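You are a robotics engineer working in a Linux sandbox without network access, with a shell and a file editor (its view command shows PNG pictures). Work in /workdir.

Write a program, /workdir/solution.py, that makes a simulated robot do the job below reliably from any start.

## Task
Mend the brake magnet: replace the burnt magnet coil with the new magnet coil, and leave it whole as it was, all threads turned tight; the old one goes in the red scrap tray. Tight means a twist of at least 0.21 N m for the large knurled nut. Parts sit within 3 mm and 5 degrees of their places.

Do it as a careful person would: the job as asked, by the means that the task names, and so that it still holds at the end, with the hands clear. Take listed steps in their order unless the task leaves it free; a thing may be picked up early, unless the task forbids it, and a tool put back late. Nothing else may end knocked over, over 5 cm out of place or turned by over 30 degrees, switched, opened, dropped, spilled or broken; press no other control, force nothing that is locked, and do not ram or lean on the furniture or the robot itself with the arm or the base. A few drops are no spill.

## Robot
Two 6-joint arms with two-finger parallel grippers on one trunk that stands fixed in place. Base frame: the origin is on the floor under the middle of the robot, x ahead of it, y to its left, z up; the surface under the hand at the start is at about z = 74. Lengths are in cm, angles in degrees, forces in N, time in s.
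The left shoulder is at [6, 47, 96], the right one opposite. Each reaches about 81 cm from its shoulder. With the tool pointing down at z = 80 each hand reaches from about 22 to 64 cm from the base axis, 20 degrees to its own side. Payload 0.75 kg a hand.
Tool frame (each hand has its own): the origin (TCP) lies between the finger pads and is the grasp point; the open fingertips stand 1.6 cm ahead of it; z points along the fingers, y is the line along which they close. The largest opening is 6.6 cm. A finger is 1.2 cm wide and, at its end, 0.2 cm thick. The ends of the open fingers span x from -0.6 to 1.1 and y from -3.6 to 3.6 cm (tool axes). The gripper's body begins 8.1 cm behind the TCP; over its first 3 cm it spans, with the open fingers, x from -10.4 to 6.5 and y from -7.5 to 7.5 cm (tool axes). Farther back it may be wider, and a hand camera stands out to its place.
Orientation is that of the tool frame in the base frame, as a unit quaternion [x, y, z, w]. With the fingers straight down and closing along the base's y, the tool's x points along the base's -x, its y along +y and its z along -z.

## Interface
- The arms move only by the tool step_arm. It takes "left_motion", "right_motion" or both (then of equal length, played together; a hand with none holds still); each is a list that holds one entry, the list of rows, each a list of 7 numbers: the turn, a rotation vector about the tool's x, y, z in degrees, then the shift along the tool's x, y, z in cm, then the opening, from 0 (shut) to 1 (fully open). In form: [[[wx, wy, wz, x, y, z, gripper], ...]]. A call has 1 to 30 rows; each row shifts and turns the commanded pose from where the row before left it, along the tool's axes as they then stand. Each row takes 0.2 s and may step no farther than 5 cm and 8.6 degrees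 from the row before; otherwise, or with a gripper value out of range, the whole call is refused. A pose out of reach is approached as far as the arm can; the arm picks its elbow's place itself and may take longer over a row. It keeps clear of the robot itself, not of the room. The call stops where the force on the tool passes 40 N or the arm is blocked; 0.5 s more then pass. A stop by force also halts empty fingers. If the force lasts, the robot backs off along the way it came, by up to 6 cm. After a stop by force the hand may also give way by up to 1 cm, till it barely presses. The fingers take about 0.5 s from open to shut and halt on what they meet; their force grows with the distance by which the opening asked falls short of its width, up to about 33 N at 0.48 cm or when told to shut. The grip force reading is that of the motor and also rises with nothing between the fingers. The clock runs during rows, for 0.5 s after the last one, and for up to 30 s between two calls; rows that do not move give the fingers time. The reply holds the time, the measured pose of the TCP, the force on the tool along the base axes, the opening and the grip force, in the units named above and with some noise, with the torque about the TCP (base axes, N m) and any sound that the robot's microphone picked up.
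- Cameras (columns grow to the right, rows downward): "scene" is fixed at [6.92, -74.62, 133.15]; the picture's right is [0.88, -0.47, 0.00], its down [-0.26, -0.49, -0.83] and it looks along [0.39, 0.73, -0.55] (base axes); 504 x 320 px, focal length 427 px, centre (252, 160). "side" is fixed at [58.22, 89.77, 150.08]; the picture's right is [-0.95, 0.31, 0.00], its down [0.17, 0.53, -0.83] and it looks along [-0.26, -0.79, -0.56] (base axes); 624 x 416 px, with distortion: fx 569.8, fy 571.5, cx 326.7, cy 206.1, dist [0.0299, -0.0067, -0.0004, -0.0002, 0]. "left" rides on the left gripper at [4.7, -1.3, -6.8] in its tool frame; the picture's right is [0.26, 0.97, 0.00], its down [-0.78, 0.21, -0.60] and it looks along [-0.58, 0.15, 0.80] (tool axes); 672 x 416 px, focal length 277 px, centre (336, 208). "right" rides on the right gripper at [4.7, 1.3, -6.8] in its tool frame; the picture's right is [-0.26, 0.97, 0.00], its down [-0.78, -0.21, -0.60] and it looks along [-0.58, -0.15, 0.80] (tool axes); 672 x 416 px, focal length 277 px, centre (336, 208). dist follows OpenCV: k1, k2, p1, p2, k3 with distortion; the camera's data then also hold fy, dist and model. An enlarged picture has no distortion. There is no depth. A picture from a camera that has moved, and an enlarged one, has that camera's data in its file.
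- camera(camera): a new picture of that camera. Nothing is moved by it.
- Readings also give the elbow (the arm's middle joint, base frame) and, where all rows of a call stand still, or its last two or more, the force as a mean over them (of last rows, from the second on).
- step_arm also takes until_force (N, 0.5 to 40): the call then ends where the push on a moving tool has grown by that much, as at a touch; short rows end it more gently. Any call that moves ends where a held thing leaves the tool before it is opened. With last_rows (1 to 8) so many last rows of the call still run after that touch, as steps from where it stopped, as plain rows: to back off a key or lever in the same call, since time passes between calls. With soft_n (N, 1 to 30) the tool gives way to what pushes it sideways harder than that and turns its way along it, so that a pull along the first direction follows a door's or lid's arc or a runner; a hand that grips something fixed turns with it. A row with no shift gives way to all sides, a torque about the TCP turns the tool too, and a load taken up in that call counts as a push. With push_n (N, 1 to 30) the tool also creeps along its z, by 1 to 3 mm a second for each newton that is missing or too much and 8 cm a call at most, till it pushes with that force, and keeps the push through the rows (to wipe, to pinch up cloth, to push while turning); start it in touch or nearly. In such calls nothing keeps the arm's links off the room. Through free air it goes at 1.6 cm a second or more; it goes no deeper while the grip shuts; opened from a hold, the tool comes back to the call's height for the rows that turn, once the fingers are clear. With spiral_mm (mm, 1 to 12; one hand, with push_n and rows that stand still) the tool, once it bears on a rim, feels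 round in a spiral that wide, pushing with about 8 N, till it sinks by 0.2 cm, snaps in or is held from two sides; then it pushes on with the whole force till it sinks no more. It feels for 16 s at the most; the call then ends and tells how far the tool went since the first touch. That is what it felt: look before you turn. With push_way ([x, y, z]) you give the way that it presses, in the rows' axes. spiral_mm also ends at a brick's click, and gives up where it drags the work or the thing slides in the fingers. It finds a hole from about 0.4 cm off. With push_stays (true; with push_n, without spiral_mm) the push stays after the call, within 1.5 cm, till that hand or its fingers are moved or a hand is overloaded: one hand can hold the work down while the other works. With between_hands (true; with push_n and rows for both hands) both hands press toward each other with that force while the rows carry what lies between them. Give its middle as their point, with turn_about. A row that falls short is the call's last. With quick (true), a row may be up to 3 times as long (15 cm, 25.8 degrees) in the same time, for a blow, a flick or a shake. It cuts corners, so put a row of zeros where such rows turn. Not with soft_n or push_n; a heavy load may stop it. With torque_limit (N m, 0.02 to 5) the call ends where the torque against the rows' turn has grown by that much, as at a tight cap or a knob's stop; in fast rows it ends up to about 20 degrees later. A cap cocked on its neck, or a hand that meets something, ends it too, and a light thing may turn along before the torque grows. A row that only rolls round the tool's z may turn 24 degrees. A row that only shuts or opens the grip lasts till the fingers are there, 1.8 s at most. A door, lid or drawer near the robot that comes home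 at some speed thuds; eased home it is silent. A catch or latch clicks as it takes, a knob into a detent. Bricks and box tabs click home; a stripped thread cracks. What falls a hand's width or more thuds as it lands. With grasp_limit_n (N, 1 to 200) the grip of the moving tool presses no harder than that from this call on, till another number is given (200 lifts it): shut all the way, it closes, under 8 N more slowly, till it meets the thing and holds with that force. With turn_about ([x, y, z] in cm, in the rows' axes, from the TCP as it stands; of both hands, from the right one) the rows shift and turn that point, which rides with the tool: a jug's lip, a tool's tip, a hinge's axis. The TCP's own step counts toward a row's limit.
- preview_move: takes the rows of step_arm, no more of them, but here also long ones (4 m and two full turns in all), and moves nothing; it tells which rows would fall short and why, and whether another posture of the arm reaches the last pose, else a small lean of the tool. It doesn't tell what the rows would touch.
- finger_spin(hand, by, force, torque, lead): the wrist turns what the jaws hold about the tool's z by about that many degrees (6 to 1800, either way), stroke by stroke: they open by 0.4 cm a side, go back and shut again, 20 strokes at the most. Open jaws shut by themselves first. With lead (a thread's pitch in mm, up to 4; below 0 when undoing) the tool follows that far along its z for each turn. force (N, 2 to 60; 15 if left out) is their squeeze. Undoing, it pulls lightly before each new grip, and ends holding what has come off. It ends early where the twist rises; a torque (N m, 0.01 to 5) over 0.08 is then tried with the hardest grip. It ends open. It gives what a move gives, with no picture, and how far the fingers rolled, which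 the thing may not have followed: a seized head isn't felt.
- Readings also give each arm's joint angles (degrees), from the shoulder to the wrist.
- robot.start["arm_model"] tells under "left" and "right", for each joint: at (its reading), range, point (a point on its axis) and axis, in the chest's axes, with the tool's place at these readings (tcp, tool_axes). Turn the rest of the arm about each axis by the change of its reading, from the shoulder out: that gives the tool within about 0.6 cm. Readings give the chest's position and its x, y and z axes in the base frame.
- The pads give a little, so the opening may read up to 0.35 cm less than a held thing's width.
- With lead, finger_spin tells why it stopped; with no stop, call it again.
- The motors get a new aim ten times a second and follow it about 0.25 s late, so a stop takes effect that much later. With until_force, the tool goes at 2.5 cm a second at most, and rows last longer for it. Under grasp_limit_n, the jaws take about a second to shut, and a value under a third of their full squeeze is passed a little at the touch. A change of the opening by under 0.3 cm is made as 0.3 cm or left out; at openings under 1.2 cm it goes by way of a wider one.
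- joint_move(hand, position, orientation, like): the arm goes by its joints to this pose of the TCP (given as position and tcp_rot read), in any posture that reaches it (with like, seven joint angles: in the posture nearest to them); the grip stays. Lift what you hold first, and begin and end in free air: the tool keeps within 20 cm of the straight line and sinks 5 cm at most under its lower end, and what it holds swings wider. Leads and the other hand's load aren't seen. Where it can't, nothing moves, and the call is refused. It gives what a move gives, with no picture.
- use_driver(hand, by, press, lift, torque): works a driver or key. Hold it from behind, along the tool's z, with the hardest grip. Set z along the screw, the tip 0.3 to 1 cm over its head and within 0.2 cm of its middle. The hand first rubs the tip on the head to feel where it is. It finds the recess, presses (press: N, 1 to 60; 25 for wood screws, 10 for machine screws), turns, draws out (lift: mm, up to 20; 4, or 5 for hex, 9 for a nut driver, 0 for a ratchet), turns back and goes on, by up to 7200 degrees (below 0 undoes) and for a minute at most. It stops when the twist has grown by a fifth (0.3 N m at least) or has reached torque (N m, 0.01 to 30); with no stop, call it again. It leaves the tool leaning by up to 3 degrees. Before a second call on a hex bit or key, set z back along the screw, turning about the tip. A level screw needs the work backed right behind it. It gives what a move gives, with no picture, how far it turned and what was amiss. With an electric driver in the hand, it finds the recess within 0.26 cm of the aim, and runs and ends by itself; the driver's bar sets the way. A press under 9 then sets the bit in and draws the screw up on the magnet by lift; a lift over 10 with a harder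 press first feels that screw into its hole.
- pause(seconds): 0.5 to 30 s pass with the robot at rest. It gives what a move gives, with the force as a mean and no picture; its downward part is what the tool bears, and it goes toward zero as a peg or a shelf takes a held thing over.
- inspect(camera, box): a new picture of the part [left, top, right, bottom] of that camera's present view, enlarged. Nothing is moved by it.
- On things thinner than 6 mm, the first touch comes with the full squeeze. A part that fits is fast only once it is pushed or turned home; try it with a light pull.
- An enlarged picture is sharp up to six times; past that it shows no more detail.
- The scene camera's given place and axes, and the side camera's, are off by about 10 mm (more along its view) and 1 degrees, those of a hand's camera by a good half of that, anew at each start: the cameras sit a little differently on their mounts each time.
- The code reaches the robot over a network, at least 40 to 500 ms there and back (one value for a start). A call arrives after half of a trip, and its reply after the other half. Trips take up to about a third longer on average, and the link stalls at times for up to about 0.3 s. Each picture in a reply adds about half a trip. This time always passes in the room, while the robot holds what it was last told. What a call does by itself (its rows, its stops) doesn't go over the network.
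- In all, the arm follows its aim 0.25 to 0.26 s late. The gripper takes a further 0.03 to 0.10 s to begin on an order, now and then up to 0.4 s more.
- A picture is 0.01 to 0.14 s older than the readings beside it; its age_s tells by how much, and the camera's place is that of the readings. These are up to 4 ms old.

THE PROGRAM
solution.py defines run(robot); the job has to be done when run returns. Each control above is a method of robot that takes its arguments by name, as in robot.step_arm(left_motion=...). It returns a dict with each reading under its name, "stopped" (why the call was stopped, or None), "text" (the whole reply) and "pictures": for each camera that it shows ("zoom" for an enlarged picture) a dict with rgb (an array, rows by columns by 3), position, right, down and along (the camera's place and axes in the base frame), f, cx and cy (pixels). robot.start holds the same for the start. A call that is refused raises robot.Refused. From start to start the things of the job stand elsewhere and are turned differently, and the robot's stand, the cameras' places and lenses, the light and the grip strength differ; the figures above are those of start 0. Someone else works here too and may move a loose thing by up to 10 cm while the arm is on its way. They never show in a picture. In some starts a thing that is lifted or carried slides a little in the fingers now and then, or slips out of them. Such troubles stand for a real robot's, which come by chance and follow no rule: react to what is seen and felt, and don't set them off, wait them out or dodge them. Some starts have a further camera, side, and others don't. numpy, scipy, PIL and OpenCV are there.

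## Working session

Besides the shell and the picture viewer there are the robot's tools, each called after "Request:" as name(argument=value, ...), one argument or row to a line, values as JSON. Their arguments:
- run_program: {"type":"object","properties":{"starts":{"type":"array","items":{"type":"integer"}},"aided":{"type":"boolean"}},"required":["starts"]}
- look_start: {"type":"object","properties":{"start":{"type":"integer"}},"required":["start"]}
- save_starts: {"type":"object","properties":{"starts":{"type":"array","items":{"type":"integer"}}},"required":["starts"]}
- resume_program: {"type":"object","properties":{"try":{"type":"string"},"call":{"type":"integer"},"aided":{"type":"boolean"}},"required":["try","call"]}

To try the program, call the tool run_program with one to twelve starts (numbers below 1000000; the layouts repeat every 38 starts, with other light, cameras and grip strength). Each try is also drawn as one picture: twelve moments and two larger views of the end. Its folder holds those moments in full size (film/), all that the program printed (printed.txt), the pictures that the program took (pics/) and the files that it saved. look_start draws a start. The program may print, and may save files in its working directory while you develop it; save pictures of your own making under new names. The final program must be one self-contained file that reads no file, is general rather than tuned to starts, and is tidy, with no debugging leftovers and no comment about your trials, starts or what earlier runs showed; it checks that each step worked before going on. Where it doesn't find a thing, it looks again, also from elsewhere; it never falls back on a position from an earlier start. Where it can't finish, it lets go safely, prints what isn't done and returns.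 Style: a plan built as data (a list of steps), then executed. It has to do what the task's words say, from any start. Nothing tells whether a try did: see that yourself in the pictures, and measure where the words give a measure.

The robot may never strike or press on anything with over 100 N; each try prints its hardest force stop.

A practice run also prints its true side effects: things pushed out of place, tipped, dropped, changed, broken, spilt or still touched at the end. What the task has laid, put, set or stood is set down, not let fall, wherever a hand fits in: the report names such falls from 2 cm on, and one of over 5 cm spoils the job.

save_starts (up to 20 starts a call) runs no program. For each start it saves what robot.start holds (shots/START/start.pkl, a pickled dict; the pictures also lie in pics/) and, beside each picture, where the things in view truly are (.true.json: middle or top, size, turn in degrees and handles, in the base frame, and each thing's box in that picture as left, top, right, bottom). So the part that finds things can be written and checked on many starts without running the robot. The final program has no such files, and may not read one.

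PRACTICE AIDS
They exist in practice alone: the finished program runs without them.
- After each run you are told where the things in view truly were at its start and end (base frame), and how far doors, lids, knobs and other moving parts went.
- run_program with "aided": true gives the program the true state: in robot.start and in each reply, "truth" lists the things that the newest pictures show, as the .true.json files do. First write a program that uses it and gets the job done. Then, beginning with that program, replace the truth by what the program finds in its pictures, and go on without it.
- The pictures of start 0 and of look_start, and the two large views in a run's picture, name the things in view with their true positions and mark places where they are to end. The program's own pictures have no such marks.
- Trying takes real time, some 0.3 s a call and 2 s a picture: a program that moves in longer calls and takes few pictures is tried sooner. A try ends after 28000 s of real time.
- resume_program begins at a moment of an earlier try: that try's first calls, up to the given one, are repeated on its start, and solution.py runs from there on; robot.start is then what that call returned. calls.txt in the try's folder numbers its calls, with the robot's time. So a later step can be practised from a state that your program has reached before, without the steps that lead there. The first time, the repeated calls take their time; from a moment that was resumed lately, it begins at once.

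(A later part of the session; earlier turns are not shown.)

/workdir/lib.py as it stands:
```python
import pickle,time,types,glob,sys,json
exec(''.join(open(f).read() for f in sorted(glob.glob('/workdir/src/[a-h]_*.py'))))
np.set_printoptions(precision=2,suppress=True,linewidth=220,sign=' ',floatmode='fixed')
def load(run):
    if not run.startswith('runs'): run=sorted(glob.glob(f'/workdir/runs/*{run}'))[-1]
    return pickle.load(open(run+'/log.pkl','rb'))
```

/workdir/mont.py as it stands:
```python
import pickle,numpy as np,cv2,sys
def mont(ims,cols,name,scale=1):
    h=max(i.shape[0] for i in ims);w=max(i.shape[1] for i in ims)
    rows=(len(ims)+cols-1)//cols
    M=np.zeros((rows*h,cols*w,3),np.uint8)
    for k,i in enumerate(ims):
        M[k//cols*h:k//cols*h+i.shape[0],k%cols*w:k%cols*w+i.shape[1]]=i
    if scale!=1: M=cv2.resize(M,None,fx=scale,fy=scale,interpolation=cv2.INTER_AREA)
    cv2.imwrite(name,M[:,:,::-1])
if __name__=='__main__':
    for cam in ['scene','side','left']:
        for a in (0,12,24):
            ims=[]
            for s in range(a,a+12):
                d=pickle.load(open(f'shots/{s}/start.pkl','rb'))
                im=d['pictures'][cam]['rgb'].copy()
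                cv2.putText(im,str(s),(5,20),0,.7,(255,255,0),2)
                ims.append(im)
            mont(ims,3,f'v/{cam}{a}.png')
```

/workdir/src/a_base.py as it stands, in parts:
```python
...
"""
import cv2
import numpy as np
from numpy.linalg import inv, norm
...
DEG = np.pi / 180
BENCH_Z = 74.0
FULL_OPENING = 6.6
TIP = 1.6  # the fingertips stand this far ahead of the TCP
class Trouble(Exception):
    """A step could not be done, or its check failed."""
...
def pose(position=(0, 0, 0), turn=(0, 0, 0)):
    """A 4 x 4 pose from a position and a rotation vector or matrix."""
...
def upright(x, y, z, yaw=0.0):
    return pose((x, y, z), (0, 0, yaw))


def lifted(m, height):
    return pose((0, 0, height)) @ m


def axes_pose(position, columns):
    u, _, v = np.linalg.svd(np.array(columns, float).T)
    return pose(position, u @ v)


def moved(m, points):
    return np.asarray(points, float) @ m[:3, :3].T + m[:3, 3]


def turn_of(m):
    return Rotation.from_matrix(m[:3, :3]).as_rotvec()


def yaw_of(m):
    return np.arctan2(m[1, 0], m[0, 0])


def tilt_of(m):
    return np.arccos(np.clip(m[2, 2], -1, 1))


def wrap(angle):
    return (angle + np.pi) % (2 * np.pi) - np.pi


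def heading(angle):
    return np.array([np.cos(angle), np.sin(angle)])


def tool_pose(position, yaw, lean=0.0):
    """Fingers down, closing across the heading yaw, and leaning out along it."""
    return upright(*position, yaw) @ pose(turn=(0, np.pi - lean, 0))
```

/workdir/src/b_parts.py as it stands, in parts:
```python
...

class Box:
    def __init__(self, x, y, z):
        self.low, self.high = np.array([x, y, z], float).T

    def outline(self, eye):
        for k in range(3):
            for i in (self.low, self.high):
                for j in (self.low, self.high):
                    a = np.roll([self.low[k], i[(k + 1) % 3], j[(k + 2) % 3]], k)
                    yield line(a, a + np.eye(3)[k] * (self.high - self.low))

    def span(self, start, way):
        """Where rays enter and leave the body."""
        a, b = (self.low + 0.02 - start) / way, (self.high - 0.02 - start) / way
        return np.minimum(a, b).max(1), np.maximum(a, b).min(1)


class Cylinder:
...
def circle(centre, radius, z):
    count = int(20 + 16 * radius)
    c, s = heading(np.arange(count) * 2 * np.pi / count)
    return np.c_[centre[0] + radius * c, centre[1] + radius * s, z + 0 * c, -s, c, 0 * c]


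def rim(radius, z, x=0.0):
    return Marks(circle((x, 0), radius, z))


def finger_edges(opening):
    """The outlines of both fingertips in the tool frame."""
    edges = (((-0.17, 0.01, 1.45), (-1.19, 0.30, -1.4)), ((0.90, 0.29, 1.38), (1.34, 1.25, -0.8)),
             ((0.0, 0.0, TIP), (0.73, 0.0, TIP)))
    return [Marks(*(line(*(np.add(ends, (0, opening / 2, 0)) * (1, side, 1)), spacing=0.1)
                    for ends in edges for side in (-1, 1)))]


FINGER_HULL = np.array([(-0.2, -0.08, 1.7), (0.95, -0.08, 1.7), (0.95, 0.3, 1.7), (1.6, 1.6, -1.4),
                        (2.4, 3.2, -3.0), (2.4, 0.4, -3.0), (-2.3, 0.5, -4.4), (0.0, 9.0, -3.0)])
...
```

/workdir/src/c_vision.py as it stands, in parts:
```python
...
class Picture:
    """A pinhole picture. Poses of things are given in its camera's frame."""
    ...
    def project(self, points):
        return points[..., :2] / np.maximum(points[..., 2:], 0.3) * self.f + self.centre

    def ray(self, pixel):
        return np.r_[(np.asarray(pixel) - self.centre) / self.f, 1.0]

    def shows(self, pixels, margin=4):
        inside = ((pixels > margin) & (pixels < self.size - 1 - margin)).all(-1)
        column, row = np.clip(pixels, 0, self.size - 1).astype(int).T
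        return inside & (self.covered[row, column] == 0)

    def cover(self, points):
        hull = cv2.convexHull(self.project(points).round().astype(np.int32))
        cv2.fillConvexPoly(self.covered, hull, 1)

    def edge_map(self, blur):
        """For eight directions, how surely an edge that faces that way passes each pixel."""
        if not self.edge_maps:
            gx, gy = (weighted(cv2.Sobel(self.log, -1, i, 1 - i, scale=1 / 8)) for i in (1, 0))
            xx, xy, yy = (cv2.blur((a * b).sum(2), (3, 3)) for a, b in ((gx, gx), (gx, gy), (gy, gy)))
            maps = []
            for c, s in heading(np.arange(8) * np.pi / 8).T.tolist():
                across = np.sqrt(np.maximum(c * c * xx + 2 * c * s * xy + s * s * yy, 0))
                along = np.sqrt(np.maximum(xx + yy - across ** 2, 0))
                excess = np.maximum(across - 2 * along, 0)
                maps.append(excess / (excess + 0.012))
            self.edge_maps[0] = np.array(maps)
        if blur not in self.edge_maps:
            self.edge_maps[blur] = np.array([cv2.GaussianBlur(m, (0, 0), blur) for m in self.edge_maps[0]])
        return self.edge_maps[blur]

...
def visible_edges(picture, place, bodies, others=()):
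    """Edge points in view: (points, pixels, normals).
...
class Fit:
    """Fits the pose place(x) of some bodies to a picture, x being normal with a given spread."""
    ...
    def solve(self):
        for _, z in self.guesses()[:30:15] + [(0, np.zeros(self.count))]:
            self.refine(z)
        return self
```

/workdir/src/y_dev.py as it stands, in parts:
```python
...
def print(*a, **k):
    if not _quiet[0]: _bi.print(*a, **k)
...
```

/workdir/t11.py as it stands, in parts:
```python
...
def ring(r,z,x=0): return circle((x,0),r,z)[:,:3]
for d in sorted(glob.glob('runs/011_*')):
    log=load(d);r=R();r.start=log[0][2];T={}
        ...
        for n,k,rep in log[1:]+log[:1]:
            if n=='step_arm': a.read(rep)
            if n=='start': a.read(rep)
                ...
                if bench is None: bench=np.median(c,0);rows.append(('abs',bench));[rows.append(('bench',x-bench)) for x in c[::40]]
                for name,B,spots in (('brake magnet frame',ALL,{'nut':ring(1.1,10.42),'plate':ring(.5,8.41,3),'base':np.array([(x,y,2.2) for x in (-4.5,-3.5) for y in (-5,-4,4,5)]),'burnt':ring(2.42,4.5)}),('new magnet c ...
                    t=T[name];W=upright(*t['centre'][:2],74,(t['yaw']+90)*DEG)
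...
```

View /workdir/v/a.png

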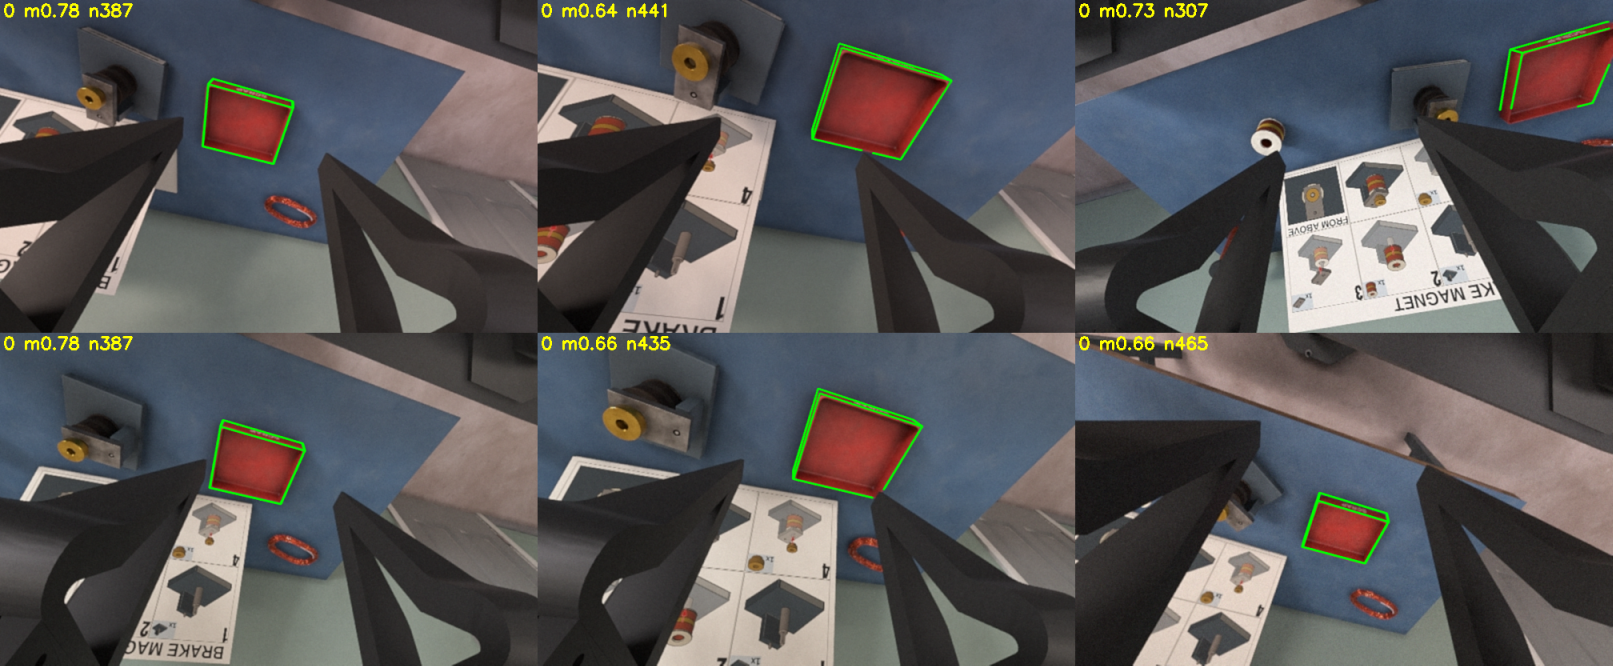

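```bash
cd /workdir && python3 - <<'EOF'
s=open('src/b_parts.py').read()
i=s.index('FINGER_HULL')
s=s[:i]+'''# Points round one finger (y from its pad), and points round the whole open hand, in the tool frame.
FINGER_HULL = np.array([(-0.2, -0.08, 1.7), (0.95, -0.08, 1.7), (0.95, 0.3, 1.7), (1.6, 1.6, -1.4),
                        (2.4, 3.2, -3.0), (2.4, 0.4, -3.0), (-2.3, 0.5, -4.4), (0.0, 9.0, -3.0)])
HAND_HULL = np.array([(x, side * y, z) for side in (-1, 1) for x, y, z in (
    (0.4, 3.6, 1.6), (1.5, 4.9, -1.4), (-1.2, 4.9, -1.4), (2.4, 6.5, -3), (-2.3, 6.5, -4), (4, 2, -4.5),
    (7, 2.5, -5.5), (6.5, 6, -8.1), (0, 7.5, -8.1), (-6, 6, -8.1), (-10.4, 3, -8.1))])


# ---------------------------------------------------------------- the things of the job

@dataclass(frozen=True, eq=False)
class Part:
    """Its origin lies at its underside, on the stud's axis; x points to the dowel pin."""
    name: str
    shapes: list
    colour: tuple  # mean and spread of log(R/G), log(B/G), log(G), counted from the bench's colour
    face: tuple  # inner radius, outer radius and height of a ring on top that shows the colour
    discs: tuple  # (x, radius, height) of upright cylinders that take up its room
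    round: bool = False
    seat: float = 0.0  # its height on the frame
    width: float = 0.0  # between the fingers
    touch: tuple = ()  # a point of the part, and the point of the tool that is brought to it
    play: tuple = (0,)  # degrees by which the hand may be turned from the frame's x when it sits there


ANY_TURN = tuple(range(0, 360, 15))
STUD_TOP, PITCH, TRAY_FLOOR = 9.5, 0.15, 0.4
BENCH_COLOUR = ((0, 0, 0), (0.11, 0.08, 0.6))

FRAME = Part("magnet frame",
             [Box((-5.5, 5.5), (-6.47, 6.47), (0, 2.2)), Box((3.45, 4.85), (-2.25, 2.25), (2.2, 7.35)),
              Cylinder(0.9, (2.2, 7.05)), Cylinder(0.5, (7.38, 9.42))],
             ((0.09, -0.13, -0.1), (0.08, 0.06, 0.5)), (0, 5.4, 2.2), ((0, 8.5, 2.2), (0, 2.6, 10.5), (4.1, 2.5, 8.4)))
TRAY = Part("scrap tray", [Box((-6.5, 6.5), (-7.5, 7.5), (0, 3))],
            ((1.03, -0.27, -0.3), (0.3, 0.25, 0.7)), (0, 6.5, 1.5), ((0, 9.0, 3.0),))
NUT = Part("knurled nut", [Cylinder(0.94, (0, 0.87)), Cylinder(1.57, (0.87, 2.01)), rim(0.5, 2.01)],
           ((0.46, -1.15, 0.2), (0.25, 0.4, 0.8)), (0.5, 1.57, 2.01), ((0, 1.6, 2.0),),
           round=True, seat=8.41, width=3.05, touch=((0, 0, 2.1), (0, 0, 0)), play=ANY_TURN)
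PLATE = Part("yoke plate", [Box((-2.19, 5.29), (-2, 2), (0, 1.03)), rim(0.54, 1.03), rim(0.32, 1.03, x=4.1)],
             ((0.25, -0.26, 0.05), (0.12, 0.12, 0.45)), (0.54, 2.0, 1.03), ((1.55, 4.2, 1.0),),
             seat=7.38, width=3.95, touch=((0.8, 0, 0.28), (0.6, 0, TIP)))
NEW_COIL = Part("new coil", [Cylinder(2.59, (0, 0.3)), Cylinder(2.42, (0.3, 4.72)), Cylinder(2.59, (4.72, 5.02)),
                             rim(1.01, 5.02)],
                ((0.23, -0.28, 0.8), (0.18, 0.18, 0.35)), (1.01, 2.59, 5.02), ((0, 2.6, 5.0),),
                round=True, seat=2.2, width=5.0, touch=((0, 0, 4.3), (0, 0, 0)), play=(-25, 0, 25, 155, 180, 205))
BURNT_COIL = replace(NEW_COIL, name="burnt coil", colour=((0.36, -0.34, -0.6), (0.16, 0.16, 0.5)))


'''
s=s.replace("class Box:","class Box:")
open('src/b_parts.py','w').write(s)

s=open('src/a_base.py').read()
s=s.replace("import cv2\n","from dataclasses import dataclass, replace\n\nimport cv2\n")
s=s.replace('''def lifted(m, height):''','''def spun(m, angle):
    return m @ pose(turn=(0, 0, angle))


def lifted(m, height):''')
open('src/a_base.py','w').write(s)

s=open('src/c_vision.py').read()
s=s.replace('''    def ray(self, pixel):
        return np.r_[(np.asarray(pixel) - self.centre) / self.f, 1.0]

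''','')
s=s.replace('''    def edge_map(self, blur):''','''    def colours(self, pixels):
        """log(R/G), log(B/G) and log(G) at some pixels."""
        column, row = np.clip(pixels + 0.5, 0, self.size - 1).astype(int).T
        return np.log(np.exp(self.log[row, column]) - 20) @ np.array([[1, 0, 0], [-1, -1, 1], [0, 1, 0]])

    def edge_map(self, blur):''')
open('src/c_vision.py','w').write(s)
EOF
cat > src/d_arm.py <<'EOF'
# ---------------------------------------------------------------- one arm with its camera

JOINTS = [0, 1, 3, 4, 5, 6]  # the third reading is not a joint of this arm
OFFSET_SPREAD = np.array([0.8, 0.7, 1.0, 2.5, 2.5, 2.5]) * DEG  # of true joint angles about the readings
STRAIGHT_ELBOW = 14 * DEG
WRIST = (0, 0, -20)  # in the tool frame
WRIST_REACH = 60.2  # from the shoulder
TRAVEL_Z = BENCH_Z + 17  # with the TCP this high, whatever it holds passes over the magnet


class Arm:
    def __init__(self, robot, name):
        self.robot, self.name = robot, name
        start, model = robot.start, robot.start["arm_model"][name]
        chest = axes_pose(start["chest position"], start["chest axes"])
        self.zero = np.array(model["at"])[JOINTS] * DEG
        self.pivots = moved(chest, np.array(model["point"])[JOINTS])
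        axes = np.array(model["axis"])[JOINTS] @ chest[:3, :3].T
        self.axes = axes / norm(axes, axis=1, keepdims=True)
        self.zero_tool = chest @ axes_pose(model["tcp"], model["tool_axes"])
        self.shoulder = self.pivots[1]
        self.side = side = np.sign(self.shoulder[1])
        self.drawn_mount = axes_pose((4.73, -1.265 * side, -6.8), [
            (0.256 * side, 0.967, 0), (-0.776, 0.206 * side, -0.5965), (-0.5765, 0.153 * side, 0.803)])
        self.offsets, self.offsets_covariance = np.zeros(6), np.diag(OFFSET_SPREAD ** 2)
        # How far the command must lead each joint to drive it backward, and forward.
        self.lead = np.array([[-0.2, -1.4, -0.4, 0.2, -0.3, -0.1], [0.1, 0.1, 0.6, 0.3, 0.2, 0.1]]) * DEG
        self.grip = 1.0
        self.held, self.hold = None, None  # a part, and its pose in the tool frame
        self.bench_colour = None
        self.read(start)
        self.command = self.forward(self.joints)
        self.first_picture = Picture(start["pictures"][name])
        self.mount = self.find_mount(self.first_picture)  # the camera in the tool frame

    # ------------------------------------------------------------ kinematics

    def forward(self, joints, with_jacobian=False):
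        m, axes, pivots = np.eye(4), [], []
        for axis, pivot, angle in zip(self.axes, self.pivots, joints - self.zero):
            axes.append(m[:3, :3] @ axis)
            pivots.append(moved(m, pivot))
            turn = cv2.Rodrigues(axis * angle)[0]
            m = m @ pose(pivot - turn @ pivot, turn)
        m = m @ self.zero_tool
        if with_jacobian:
            return m, np.vstack([np.transpose(axes), np.cross(axes, m[:3, 3] - np.array(pivots)).T])
        return m

    def inverse(self, goal, joints):
        """The joint angles near the given ones that come nearest to the goal."""
        joints = np.array(joints)
        for _ in range(40):
            m, jacobian = self.forward(joints, True)
            error = np.r_[20 * turn_of(goal @ inv(m)), goal[:3, 3] - m[:3, 3]]
            jacobian[:3] *= 20
            step = np.linalg.solve(jacobian.T @ jacobian + 0.05 * np.eye(6), jacobian.T @ error)
            if joints[2] <= STRAIGHT_ELBOW and step[2] < 0:
                step = np.linalg.lstsq(jacobian * (1, 1, 0, 1, 1, 1), error, rcond=1e-4)[0]
            joints += step * min(1, 0.3 / (abs(step).max() + 1e-12))
            joints[2] = max(joints[2], STRAIGHT_ELBOW)
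            if abs(step).max() < 1e-5:
                break
        return joints

    def bearing(self, tool):
        x, y, _ = moved(tool, WRIST) - self.shoulder
        return np.arctan2(y, x)

    def twist(self, tool):
        """How far the hand is rolled from facing away from the shoulder."""
        return wrap(self.bearing(tool) - np.arctan2(-tool[0, 1], tool[1, 1]))

    def stretch(self, tool):
        return norm(moved(tool, WRIST) - self.shoulder)

    def read(self, reply):
        measured = pose(reply[self.name + "_position"], Rotation.from_quat(reply[self.name + "_tcp_rot"]).as_matrix())
        self.joints = self.inverse(measured, np.array(reply[self.name + "_joint angles"])[JOINTS] * DEG)
        self.opening = reply[self.name + "_gripper_width"]
        self.torque = -reply[self.name + "_ft_torque"] @ measured[:3, 2] if False else -(measured[:3, 2] @ reply[self.name + "_ft_torque"])
        return reply

    @property
    def tool(self):
        """Where the tool truly is, as far as the pictures have told."""
        return self.forward(self.joints + self.offsets)

    # ------------------------------------------------------------ motion

    def play(self, rows, **options):
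        """Runs rows at the present grip; tells why they were stopped, if they were."""
        rows = [[*map(float, row), self.grip] for row in rows]
        for first in range(0, len(rows), 30):
            reply = self.read(self.robot.step_arm(**{self.name + "_motion": [rows[first:first + 30]]}, **options))
            if reply["stopped"]:
                self.command = self.forward(self.joints)
                return reply["stopped"]
        return None

    def go(self, *goals, pace=2.5, learn=True):
        """Moves straight through true poses, leading each joint by its friction."""
        rows, wanted = [], self.joints
        for goal in goals:
            before, wanted = wanted, self.inverse(goal, wanted + self.offsets) - self.offsets
            way = np.sign(wanted - before) * (abs(wanted - before) > 0.03 * DEG)
            lead = np.where(way == 0, self.lead.mean(0), np.where(way > 0, self.lead[1], self.lead[0]))
            ordered = wanted + lead
            ordered[2] = max(ordered[2], STRAIGHT_ELBOW)
            step, self.command = inv(self.command) @ self.forward(ordered), self.forward(ordered)
            turn, shift = turn_of(step), step[:3, 3]
            count = int(max(norm(shift) / pace, norm(turn) / (8 * DEG))) + 1
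            rows += [np.r_[turn / DEG, moved(pose(turn=-turn * k / count), shift)] / count for k in range(count)]
        stopped = self.play(rows + [STILL])
        if stopped:
            raise Trouble(f"the {self.name} arm {stopped}")
        if learn:
            surplus = np.clip(ordered - self.joints - lead, -0.5 * DEG, 0.5 * DEG)
            self.lead += 0.7 * surplus * [way < 0, way > 0]

    def settle(self, goal, within, point=(0, 0, TIP), tries=6):
        """Corrects until the given point of the tool is at its goal; returns the miss."""
        for attempt in range(tries + 1):
            miss = moved(self.tool, point) - moved(goal, point)
            near = norm(miss[:2]) < within and abs(miss[2]) < 0.08 + within
            if attempt == tries or near and norm(turn_of(goal @ inv(self.tool))) < 0.4 * DEG + within / 10:
                return miss
            self.go(goal)

    def travel(self, goal):
        """Up, across and down, turning the hand the way round that its wrist allows."""
        start = self.tool
        swing = self.bearing(goal) - self.twist(goal) - self.bearing(start) + self.twist(start)
        up, over = (lifted(m, max(0, TRAVEL_Z - m[2, 3])) for m in (start, goal))
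        middle = pose((up[:3, 3] + over[:3, 3]) / 2, (pose(turn=(0, 0, swing / 2)) @ start)[:3, :3])
        self.go(up, middle, over, goal, pace=3.5)

    def set_opening(self, width):
        self.grip = min(1.0, width / FULL_OPENING)
        self.play([STILL] * 2)

    def roll(self, angle, opening, pace=23 * DEG, **options):
        """Sets the opening and turns the tool about its own axis; a positive angle tightens."""
        waits = 2 * (self.grip != opening / FULL_OPENING)
        self.grip, self.command = opening / FULL_OPENING, spun(self.command, angle)
        count = int(abs(angle) / pace) + 1
        return self.play([STILL] * waits + [(0, 0, angle / count / DEG, 0, 0, 0)] * count, **options)

    # ------------------------------------------------------------ sight

    def find_mount(self, picture):
        """Finds how the camera sits on the hand from the outlines of the fingers."""
        fingers = [(finger_edges(self.opening), np.eye(4))]
        spread = np.diag(np.r_[[0.45] * 3, [0.5 * DEG] * 3] ** 2)
        fits = [Fit(picture, lambda x, ahead=ahead: inv(self.drawn_mount @ pose(x[:3] + (0, 0, ahead), x[3:])),
                    spread, fingers).solve() for ahead in (-1.2, -0.6, 0, 0.6, 1.2)]
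        best = max(fits, key=lambda fit: fit.match)
        return inv(best.place(best.x))

    def look(self, around=None):
        """A picture from the hand; enlarged on the given points of the base frame, if any."""
        if around is None:
            data = self.robot.camera(camera=self.name)["pictures"][self.name]
        else:
            size = self.first_picture.size
            pixels = self.first_picture.project(moved(inv(self.tool @ self.mount), around))
            low, high = np.clip([pixels.min(0) - 15, pixels.max(0) + 15], 0, size)
            half = np.clip(((high - low) / size).max(), 0.4, 1) * size / 2
            middle = np.clip((low + high) / 2, half, size - half)
            box = np.r_[middle - half, middle + half].round().astype(int).tolist()
            data = self.robot.inspect(camera=self.name, box=box)["pictures"]["zoom"]
        picture = Picture(data)
        self.joints = self.inverse(picture.camera @ inv(self.drawn_mount), self.joints)
        for side in (-1, 1):
            picture.cover(moved(inv(self.mount), (FINGER_HULL + (0, self.opening / 2, 0)) * (1, side, 1)))
        return View(self, picture)


STILL = (0,) * 6


EOF
sed -i 's/self.torque = -reply.* if False else /self.torque = /' src/d_arm.py
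cat > src/e_view.py <<'EOF'
# ---------------------------------------------------------------- finding things on the bench

CELL = 0.5
GRID = np.stack(np.mgrid[8:80:CELL, -60:60:CELL], -1)


class View:
    """A hand camera's picture, with the arm's posture at the time."""

    def __init__(self, arm, picture):
        self.arm, self.picture, self.joints = arm, picture, arm.joints
        self.hiding = [(arm.held.shapes, inv(arm.mount) @ arm.hold)] if arm.held else []
        if arm.bench_colour is None:
            pixels, shown = self.level(0)
            middle = (abs(GRID - (40, 0)) < (12, 40)).all(-1).ravel()
            arm.bench_colour = np.median(picture.colours(pixels[shown & middle]), 0)

    def camera(self, change=0):
        return self.arm.forward(self.joints + self.arm.offsets + change) @ self.arm.mount

    def level(self, height):
        """The pixels of the grid's cells at a height over the bench, and which of them are in view."""
        cells = GRID.reshape(-1, 2)
        points = moved(inv(self.camera()), np.c_[cells, np.full(len(cells), BENCH_Z + height)])
        pixels = self.picture.project(points)
        return pixels, self.picture.shows(pixels) & (points[:, 2] > 1)

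    def likeness(self, pixels, colour):
        off = (self.picture.colours(pixels) - self.arm.bench_colour - colour[0]) / colour[1]
        return np.exp(-(off ** 2).sum(1) / 2)

    def from_above(self, colour, height=0.0):
        """A map of where a colour shows, were it at that height."""
        pixels, shown = self.level(height)
        return (shown * self.likeness(pixels, colour)).reshape(GRID.shape[:2])

    def candidates(self, part, lift):
        """Places where a ring of the part's colour and size shows, the likeliest first."""
        inner, outer, height = part.face
        likeness = self.from_above(part.colour, lift + height)
        distance = np.hypot(*np.mgrid[-8:8.1:CELL, -8:8.1:CELL])
        rings = [(distance >= a) & (distance < b) for a, b in ((0, 0.7 * inner), (inner, outer), (outer + 0.4, outer + 1.5))]
        bore, face, around = (cv2.filter2D(likeness, -1, ring / max(ring.sum(), 1)) for ring in rings)
        score = face * (1 - 0.8 * bore) * (1 - 0.6 * around)
        peaks = (score == ndimage.maximum_filter(score, int(3 * outer / CELL))) & (score > 0.15)
        return GRID[peaks][np.argsort(-score[peaks])[:3]]

    def fit_standing(self, stack, near, spread):
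        """Fits parts that stand on each other near a pose, and the arm's offsets with them.

        stack lists (part, height); spread is that of the place and of the yaw.
        """
        def where(x):
            return spun(upright(*(near[:2, 3] + x[6:8]), near[2, 3], yaw_of(near)), x[8])

        covariance = np.diag(np.r_[[0.06 * DEG] * 3, [0.15 * DEG] * 3, spread[0], spread[0], spread[1], 0.04] ** 2)
        covariance[:6, :6] += self.arm.offsets_covariance
        fit = Fit(self.picture, lambda x: inv(self.camera(x[:6])) @ lifted(where(x), x[9]), covariance,
                  [(part.shapes, pose((0, 0, lift))) for part, lift in stack], self.hiding).solve()
        fit.pose = where(fit.x)
        fit.merit = fit.match * (fit.points > 40 and self.shows_colour(*stack[-1], fit.place(fit.x)))
        return fit

    def fit_loose(self, part, near, spread, others=()):
        """Fits all of a part's pose near one in the camera's frame; spread is along and about its axes."""
        fit = Fit(self.picture, lambda x: near @ pose(x[:3], x[3:]), np.diag(np.square(spread)),
                  [(part.shapes, np.eye(4))], others).solve()
        fit.pose = fit.place(fit.x)
        fit.merit = fit.match * (fit.points > 30 and self.shows_colour(part, 0, fit.pose, others))
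        return fit

    def shows_colour(self, part, lift, place, others=None):
        inner, outer, height = part.face
        ring = [([rim(0.35 * inner + 0.65 * outer, lift + height)], np.eye(4))]
        pixels = visible_edges(self.picture, place, ring, self.hiding if others is None else others)[1]
        return len(pixels) < 8 or np.percentile(self.likeness(pixels, part.colour), 65) > 0.2

    def search(self, stack, floor=BENCH_Z):
        """The best fit of a stack of parts anywhere in the picture; None if it isn't there."""
        top, lift = stack[-1]
        yaws = [0] if stack[0][0].round else np.arange(12) * np.pi / 6
        for x, y in self.candidates(top, lift + floor - BENCH_Z):
            rough = max((self.fit_standing(stack, upright(x, y, floor, yaw), (1.5, 10 * DEG)) for yaw in yaws),
                        key=lambda fit: fit.merit)
            if rough.merit > SURE:
                return rough
        return None

    def adopt(self, fit):
        """Takes over the arm's offsets from a fit of standing parts; returns their pose."""
        self.arm.offsets, self.arm.offsets_covariance = self.arm.offsets + fit.x[:6], fit.covariance[:6, :6]
        return fit.pose


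SURE, LIKELY = 0.55, 0.4  # shares of a part's edges that must be found: anywhere, or where it is expected


class Bench:
    """What room there is on the bench, from views that show its bare top."""

    def __init__(self, views, known):
        bare = np.max([view.from_above(BENCH_COLOUR) for view in views], 0) > 0.3
        patches, _ = ndimage.label(ndimage.binary_opening(ndimage.binary_closing(bare), iterations=2))
        sizes = np.bincount(patches.ravel())
        bare = (patches > 0) & (sizes[patches] > sizes[1:].max() / 5)
        top = np.zeros(bare.shape, np.uint8)
        cv2.fillConvexPoly(top, cv2.convexHull(cv2.findNonZero(bare.astype(np.uint8))), 1)
        self.inset = ndimage.distance_transform_edt(np.pad(top, 1), CELL)[1:-1, 1:-1]
        for x, y, radius, _ in known:
            bare |= norm(GRID - (x, y), axis=-1) < radius + 1.5
        # Whatever else hides the top is taken to rise steeply from its outline.
        depth = ndimage.distance_transform_edt(~bare, CELL)
        hidden = (~bare & (self.inset > 2))[::2, ::2]
        self.clutter = np.c_[GRID[::2, ::2][hidden], np.full(hidden.sum(), 0.5), 2 + 2.7 * depth[::2, ::2][hidden]]

    def room(self, tool, known):
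        """The least gap between the open hand and anything on the bench."""
        x, y, radius, height = np.vstack([self.clutter, known]).T
        px, py, pz = moved(tool, HAND_HULL).T[:, :, None]
        return np.maximum(np.hypot(px - x, py - y) - radius, pz - BENCH_Z - height).min()

    def free_spot(self, known, shoulders, near):
        """A roomy place on the bench within reach from the shoulders."""
        cells, inset = GRID[::2, ::2].reshape(-1, 2), self.inset[::2, ::2].ravel()
        usable = (inset > 5.5) & (norm(cells, axis=1) > 26)
        cells, inset = cells[usable], inset[usable]
        x, y, radius, height = np.vstack([self.clutter, known]).T
        gap = (np.hypot(cells[:, :1] - x, cells[:, 1:] - y) - radius - np.clip(height - 3, 0, 6) / 2).min(1)
        score = np.minimum(gap, 9) + np.minimum(gap, 4) + 0.4 * np.minimum(inset, 9) - 0.05 * norm(cells - near, axis=1)
        for shoulder in shoulders:
            distance = norm(cells - shoulder[:2], axis=1)
            score -= 0.4 * np.maximum(distance - 56, 0) + 5 * np.maximum(distance - 65, 0) + np.maximum(30 - distance, 0)
        score[gap < 3.5] = -np.inf
        if score.max(initial=-np.inf) == -np.inf:
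            raise Trouble("there is no free place on the bench")
        return upright(*cells[score.argmax()], BENCH_Z)


EOF
cat > src/f_job.py <<'EOF'
# ---------------------------------------------------------------- the job

BENCH = "bench"
LOOKOUTS = [(27, 34, 106, 0), (32, 9, 108, 3), (38, 22, 107, 8), (21, 10, 104, 0), (42, 2, 108, 0), (36, 40, 106, 5)]
LEANS = np.array([0, 10, 20, 30]) * DEG
DETOUR = 12  # the effort that a stop on the bench is worth
STROKE = 310 * DEG
TIGHT = 0.36  # N m; well over what is asked, as the reading holds some friction


class Job:
    def __init__(self, robot):
        self.arms = sorted((Arm(robot, name) for name in ("left", "right")), key=lambda arm: arm.side * arm.tool[1, 3])
        self.active = None
        self.at = {}  # poses of the things that stand on their own
        self.seated = [BURNT_COIL, PLATE, NUT]  # on the frame, from the bottom up
        self.tight = True
        self.bench = None

    # ------------------------------------------------------------ where things are

    def base_of(self, part):
        return FRAME if part in self.seated else part

    def stack(self, base):
        return [(base, 0.0)] + [(part, part.seat) for part in self.seated if base is FRAME]

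    def pose_of(self, part):
        return lifted(self.at[FRAME], part.seat) if part in self.seated else self.at[part]

    def discs(self, *without):
        return np.reshape([(*moved(at, (x, 0, 0))[:2], radius, height) for part, at in self.at.items()
                           if part not in without for x, radius, height in part.discs], (-1, 4))

    def outline(self, part, at):
        """Points round a part, to enlarge a picture on."""
        return moved(at, [(x + a * min(radius, 6.5), b * min(radius, 6.5), z) for x, radius, height in part.discs
                          for a, b in ((1, 0), (0, 1), (-1, 0), (0, -1)) for z in (0, height)])

    def lookout(self, arm, index):
        x, y, z, lean = LOOKOUTS[index]
        return tool_pose((x, y * arm.side, z), 0, lean * DEG)

    def use(self, arm):
        """Clears the other arm out of the way."""
        if self.active not in (None, arm):
            self.active.travel(self.lookout(self.active, 0))
        self.active = arm

    def confirm(self, view, base, spread):
        """Tells whether the view shows a thing where it is expected, and refines its pose."""
        fit = view.fit_standing(self.stack(base), self.at[base], spread)
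        if fit.merit > LIKELY:
            self.at[base] = view.adopt(fit)
        return fit.merit > LIKELY

    def spot(self, view, base):
        """Tells whether the view shows a thing anywhere, and takes its pose."""
        fit = view.search(self.stack(base))
        if fit:
            self.at[base] = view.adopt(fit)
        return bool(fit)

    def survey(self):
        """Looks over the bench with both hands, calibrating them on the things of the job."""
        views, things = [], (FRAME, TRAY, NEW_COIL)
        for arm in self.arms:
            arm.travel(self.lookout(arm, 0))
            views.append(arm.look())
        for arm in self.arms:
            self.use(arm)
            arm.travel(self.lookout(arm, 1))
            views.insert(0, arm.look())
        for base in things:
            if not any(self.spot(view, base) for view in views):
                self.find(base)
            for view in views:
                self.confirm(view, base, (0.7, 3 * DEG))
        self.bench = Bench(views, self.discs())

    def find(self, base):
        """Looks for a thing from one place after another."""
        for index in range(len(LOOKOUTS)):
            for arm in sorted(self.arms, key=lambda arm: arm is not self.active):
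                self.use(arm)
                arm.travel(self.lookout(arm, index))
                if self.spot(arm.look(), base):
                    return
        raise Trouble(f"the {base.name} is nowhere to be seen")

    def approach(self, arm, base, tool):
        """Goes over a thing and looks at it; tells whether it is still there, else finds it anew."""
        self.use(arm)
        arm.travel(lifted(tool, max(4, BENCH_Z + 15 - tool[2, 3])) @ pose((1.5, 0, 0)))
        view = arm.look()
        self.check_hold(view)
        if self.confirm(view, base, (0.8, 3 * DEG)):
            return True
        if not self.spot(view, base):
            self.find(base)
        return False

    def sight(self, arm, base):
        """A close look at a thing under the hand, and at what the hand holds."""
        around = self.outline(base, self.at[base])
        view = arm.look(np.vstack([around, self.outline(arm.held, arm.tool @ arm.hold)]) if arm.held else around)
        self.check_hold(view)
        if not self.confirm(view, base, (0.2, 1 * DEG)):
            raise Trouble(f"the {base.name} is not where it was")

    def check_hold(self, view):
        """Measures how the held part sits in the fingers."""
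        arm, part = view.arm, view.arm.held
        if not part:
            return
        self.check_grip(arm)
        touch = pose(part.touch[0])
        for slack in (1, 3):
            near = inv(arm.mount) @ arm.hold @ touch
            spread = np.array([0.2, 0.05, 0.2, 0.6 * DEG, 2.5 * DEG, 0.6 * DEG]) * slack
            fit = view.fit_loose(part, near @ inv(touch), spread)
            if fit.merit > LIKELY:
                arm.hold, view.hiding = arm.mount @ fit.pose, [(part.shapes, fit.pose)]
                return
        raise Trouble(f"the {part.name} sits badly in the fingers")

    def check_grip(self, arm):
        if abs(arm.opening - arm.held.width) > 0.6:
            raise Trouble(f"the {arm.held.name} is not in the fingers")

    # ------------------------------------------------------------ planning a move

    def holds(self, part, on_frame):
        """The ways to hold a part, as its poses in the tool frame."""
        point, pad = part.touch
        return [pose(pad) @ inv(tool_pose(point, flip, lean)) for flip in ([0] if part.round else [0, np.pi])
                for lean in (LEANS[:1] if on_frame and part is NUT else LEANS)]

    def efforts(self, arm, part, holds, at, place, turns):
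        """For each hold, the least effort to have the part at a pose, and the turn that gives it."""
        rise = STUD_TOP + 0.4 - part.seat if place is FRAME else 3
        known = self.discs(part, place)

        def effort(tool):
            stretch, twist = max(arm.stretch(tool), arm.stretch(lifted(tool, rise))), abs(arm.twist(tool))
            cramped = 0 if place is FRAME or stretch > 65 else max(0, 4 - self.bench.room(tool, known))
            return (max(0, stretch - 58) + 30 * max(0, stretch - WRIST_REACH) + (np.pi - tilt_of(tool)) / (12 * DEG)
                    + twist / (60 * DEG) + 100 * (twist > STROKE / 2) + 3 * cramped)

        table = np.array([[effort(spun(at, turn * DEG) @ inv(hold)) for turn in turns] for hold in holds])
        return table.min(1), np.array(turns)[table.argmin(1)] * DEG

    def goal_at(self, part, place):
        return lifted(self.at[place], part.seat if place is FRAME else TRAY_FLOOR)

    def plan(self, part, place):
        """The next leg of a part's way: (arm, hold, turn at its source, place, spot on the bench)."""
        source = FRAME if part in self.seated else BENCH
        holds = self.holds(part, FRAME in (source, place))
        turns = part.play if source is FRAME or not part.round else ANY_TURN
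        takes = {arm: self.efforts(arm, part, holds, self.pose_of(part), source, turns) for arm in self.arms}
        taker = giver = min(self.arms, key=lambda arm: takes[arm][0].min())
        if place is not BENCH:
            puts = {arm: self.put_efforts(arm, part, holds, place, None)[0] for arm in self.arms}
            giver = min(self.arms, key=lambda arm: puts[arm].min())
            arm = min(self.arms, key=lambda arm: (takes[arm][0] + puts[arm]).min())
            both = takes[arm][0] + puts[arm]
            if both.min() < min(takes[taker][0].min(), DETOUR if source is BENCH else np.inf) + puts[giver].min() + DETOUR:
                return arm, holds[both.argmin()], takes[arm][1][both.argmin()], place, None
        holds = self.holds(part, source is FRAME)
        spot = self.bench.free_spot(self.discs(part), {taker: taker.shoulder, giver: giver.shoulder}.values(),
                                    self.at[FRAME][:2, 3])
        efforts, turns = self.efforts(taker, part, holds, self.pose_of(part), source, turns)
        best = (efforts + self.put_efforts(taker, part, holds, BENCH, spot)[0]).argmin()
        return taker, holds[best], turns[best], BENCH, spot

    def put_efforts(self, arm, part, holds, place, spot):
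        return self.efforts(arm, part, holds, spot if place is BENCH else self.goal_at(part, place), place,
                            part.play if place is FRAME else ANY_TURN)

    # ------------------------------------------------------------ taking and putting

    def take(self, arm, part, hold, turn):
        """Grips a part and lifts it clear; tells False where it first had to be found elsewhere."""
        def grasp(height=0.0):
            return lifted(spun(self.pose_of(part), turn), height) @ inv(hold)

        base = self.base_of(part)
        if not self.approach(arm, base, grasp()):
            return False
        arm.grip = min(1.0, (part.width + 1.7) / FULL_OPENING)
        arm.go(grasp(3))
        self.sight(arm, base)
        arm.settle(grasp(3), 0.25)
        if base is FRAME and part is NUT:
            self.unscrew(arm, hold)
        else:
            if norm(arm.settle(grasp(), 0.1)) > 0.45:
                raise Trouble(f"the fingers do not get round the {part.name}")
            arm.set_opening(0)
        arm.held, arm.hold = part, hold
        self.check_grip(arm)
        rise = STUD_TOP + 1.2 - part.seat if base is FRAME else 2
        start = arm.tool
        if base is FRAME:
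            self.seated.remove(part)
        self.at.pop(part, None)
        arm.go(*(lifted(start, height) for height in np.linspace(0.3, rise, 4)), pace=1, learn=False)
        arm.settle(lifted(start, rise), 0.5, tries=2)
        self.check_grip(arm)
        return True

    def put(self, arm, part, place, spot):
        """Brings the held part to its place, lets go and checks that it is there."""
        def goal(height=0.0):
            at = spot if place is BENCH else self.goal_at(part, place)
            return lifted(spun(at, turn), height) @ inv(arm.hold)

        for _ in range(3):
            turn = self.put_efforts(arm, part, [arm.hold], place, spot)[1][0]
            if place is BENCH or self.approach(arm, place, goal(STUD_TOP - part.seat if place is FRAME else 0)):
                break
        else:
            raise Trouble(f"the {place.name} does not stay in its place")
        if place is FRAME:
            self.mount(arm, part, turn)
        else:
            arm.travel(goal(3.5))
            self.check_hold(arm.look(self.outline(part, arm.tool @ arm.hold)))
            arm.settle(goal(0.7), 0.3, arm.hold[:3, 3])
            if not self.lower(arm, goal(), 0.3, wriggle=()):
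                raise Trouble(f"something lies under the {part.name}")
            self.at[part] = upright(*(arm.tool @ arm.hold)[:2, 3], (goal() @ arm.hold)[2, 3], yaw_of(arm.tool @ arm.hold))
        self.release(arm)
        if place is FRAME:
            self.check_seat(arm, part)
        else:
            self.sight(arm, part)

    def lower(self, arm, goal, within, wriggle=(0.12, 0.22, 0.32)):
        """Lowers the held part till it is as deep as the goal, feeling round where it catches."""
        def short():
            return (arm.tool @ arm.hold)[2, 3] - (goal @ arm.hold)[2, 3] > within

        arm.go(lifted(goal, -0.2), pace=0.6, learn=False)
        if short():
            arm.go(lifted(goal, -0.45), learn=False)
        for radius in wriggle:
            if short():
                at = lifted(goal, -0.35) @ arm.hold
                arm.go(*(pose((*radius * heading(angle), 0)) @ spun(at, 10 * DEG * radius * np.sin(1.5 * angle))
                         @ inv(arm.hold) for angle in np.arange(16) * np.pi / 4), lifted(goal, -0.3), learn=False)
        self.check_grip(arm)
        return not short()

    def release(self, arm):
        if arm.held:
            arm.set_opening(arm.held.width + 1.7)
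        arm.held = None
        arm.go(lifted(arm.tool, 2.5), lifted(arm.tool, 5.5), pace=1.5)

    def mount(self, arm, part, turn):
        """Lines the held part up over the stud and brings it home."""
        def goal(height):
            return lifted(spun(self.at[FRAME], turn), height) @ inv(arm.hold)

        arm.go(goal(STUD_TOP + 1.2))
        if part is NUT:
            twist = arm.twist(arm.tool)
            arm.roll(-STROKE / 2 - twist, 0)
            turn += STROKE / 2 + twist
        for _ in range(4):
            arm.settle(goal(STUD_TOP + 0.8), 0.2, arm.hold[:3, 3])
            self.sight(arm, FRAME)
            arm.settle(goal(STUD_TOP + 0.25), 0.05, arm.hold[:3, 3])
            if part is NUT:
                if self.screw_on(arm, goal(STUD_TOP)):
                    break
            elif all(self.lower(arm, goal(depth), 0.18) for depth in np.linspace(STUD_TOP - 0.35, part.seat, 3 if part is PLATE else 5)):
                break
            arm.go(lifted(arm.tool, 0.5), goal(STUD_TOP + 0.8), pace=1, learn=False)
        else:
            raise Trouble(f"the {part.name} does not go onto the stud")
        self.seated.append(part)

    def check_seat(self, arm, part):
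        view = arm.look(self.outline(FRAME, self.at[FRAME]))
        if not self.confirm(view, FRAME, (0.2, 1 * DEG)):
            raise Trouble(f"the {part.name} is not on the frame")
        fit = view.fit_loose(part, inv(view.camera()) @ self.pose_of(part), [0.08, 0.08, 0.4, 3 * DEG, 3 * DEG, 2 * DEG])
        if fit.merit < LIKELY or norm(fit.x[:3]) > 0.3 or norm(fit.x[3:]) > 5 * DEG:
            raise Trouble(f"the {part.name} does not sit right")

    # ------------------------------------------------------------ the thread

    def regrip(self, arm, height, twist):
        """Opens, rolls to a twist and centres on the nut, whose underside is at that height."""
        arm.roll(twist - arm.twist(arm.tool), NUT.width + 1.3)
        position = moved(self.at[FRAME], np.add(NUT.touch[0], (0, 0, height)))
        if norm(arm.settle(tool_pose(position, yaw_of(arm.tool) + np.pi), 0.13, tries=4)) > 0.5:
            raise Trouble("the fingers do not get round the nut")

    def comes_off(self, arm):
        """Pulls lightly on the nut."""
        start = arm.tool
        arm.go(lifted(start, 0.7), learn=False)
        return arm.tool[2, 3] - start[2, 3] > 0.38

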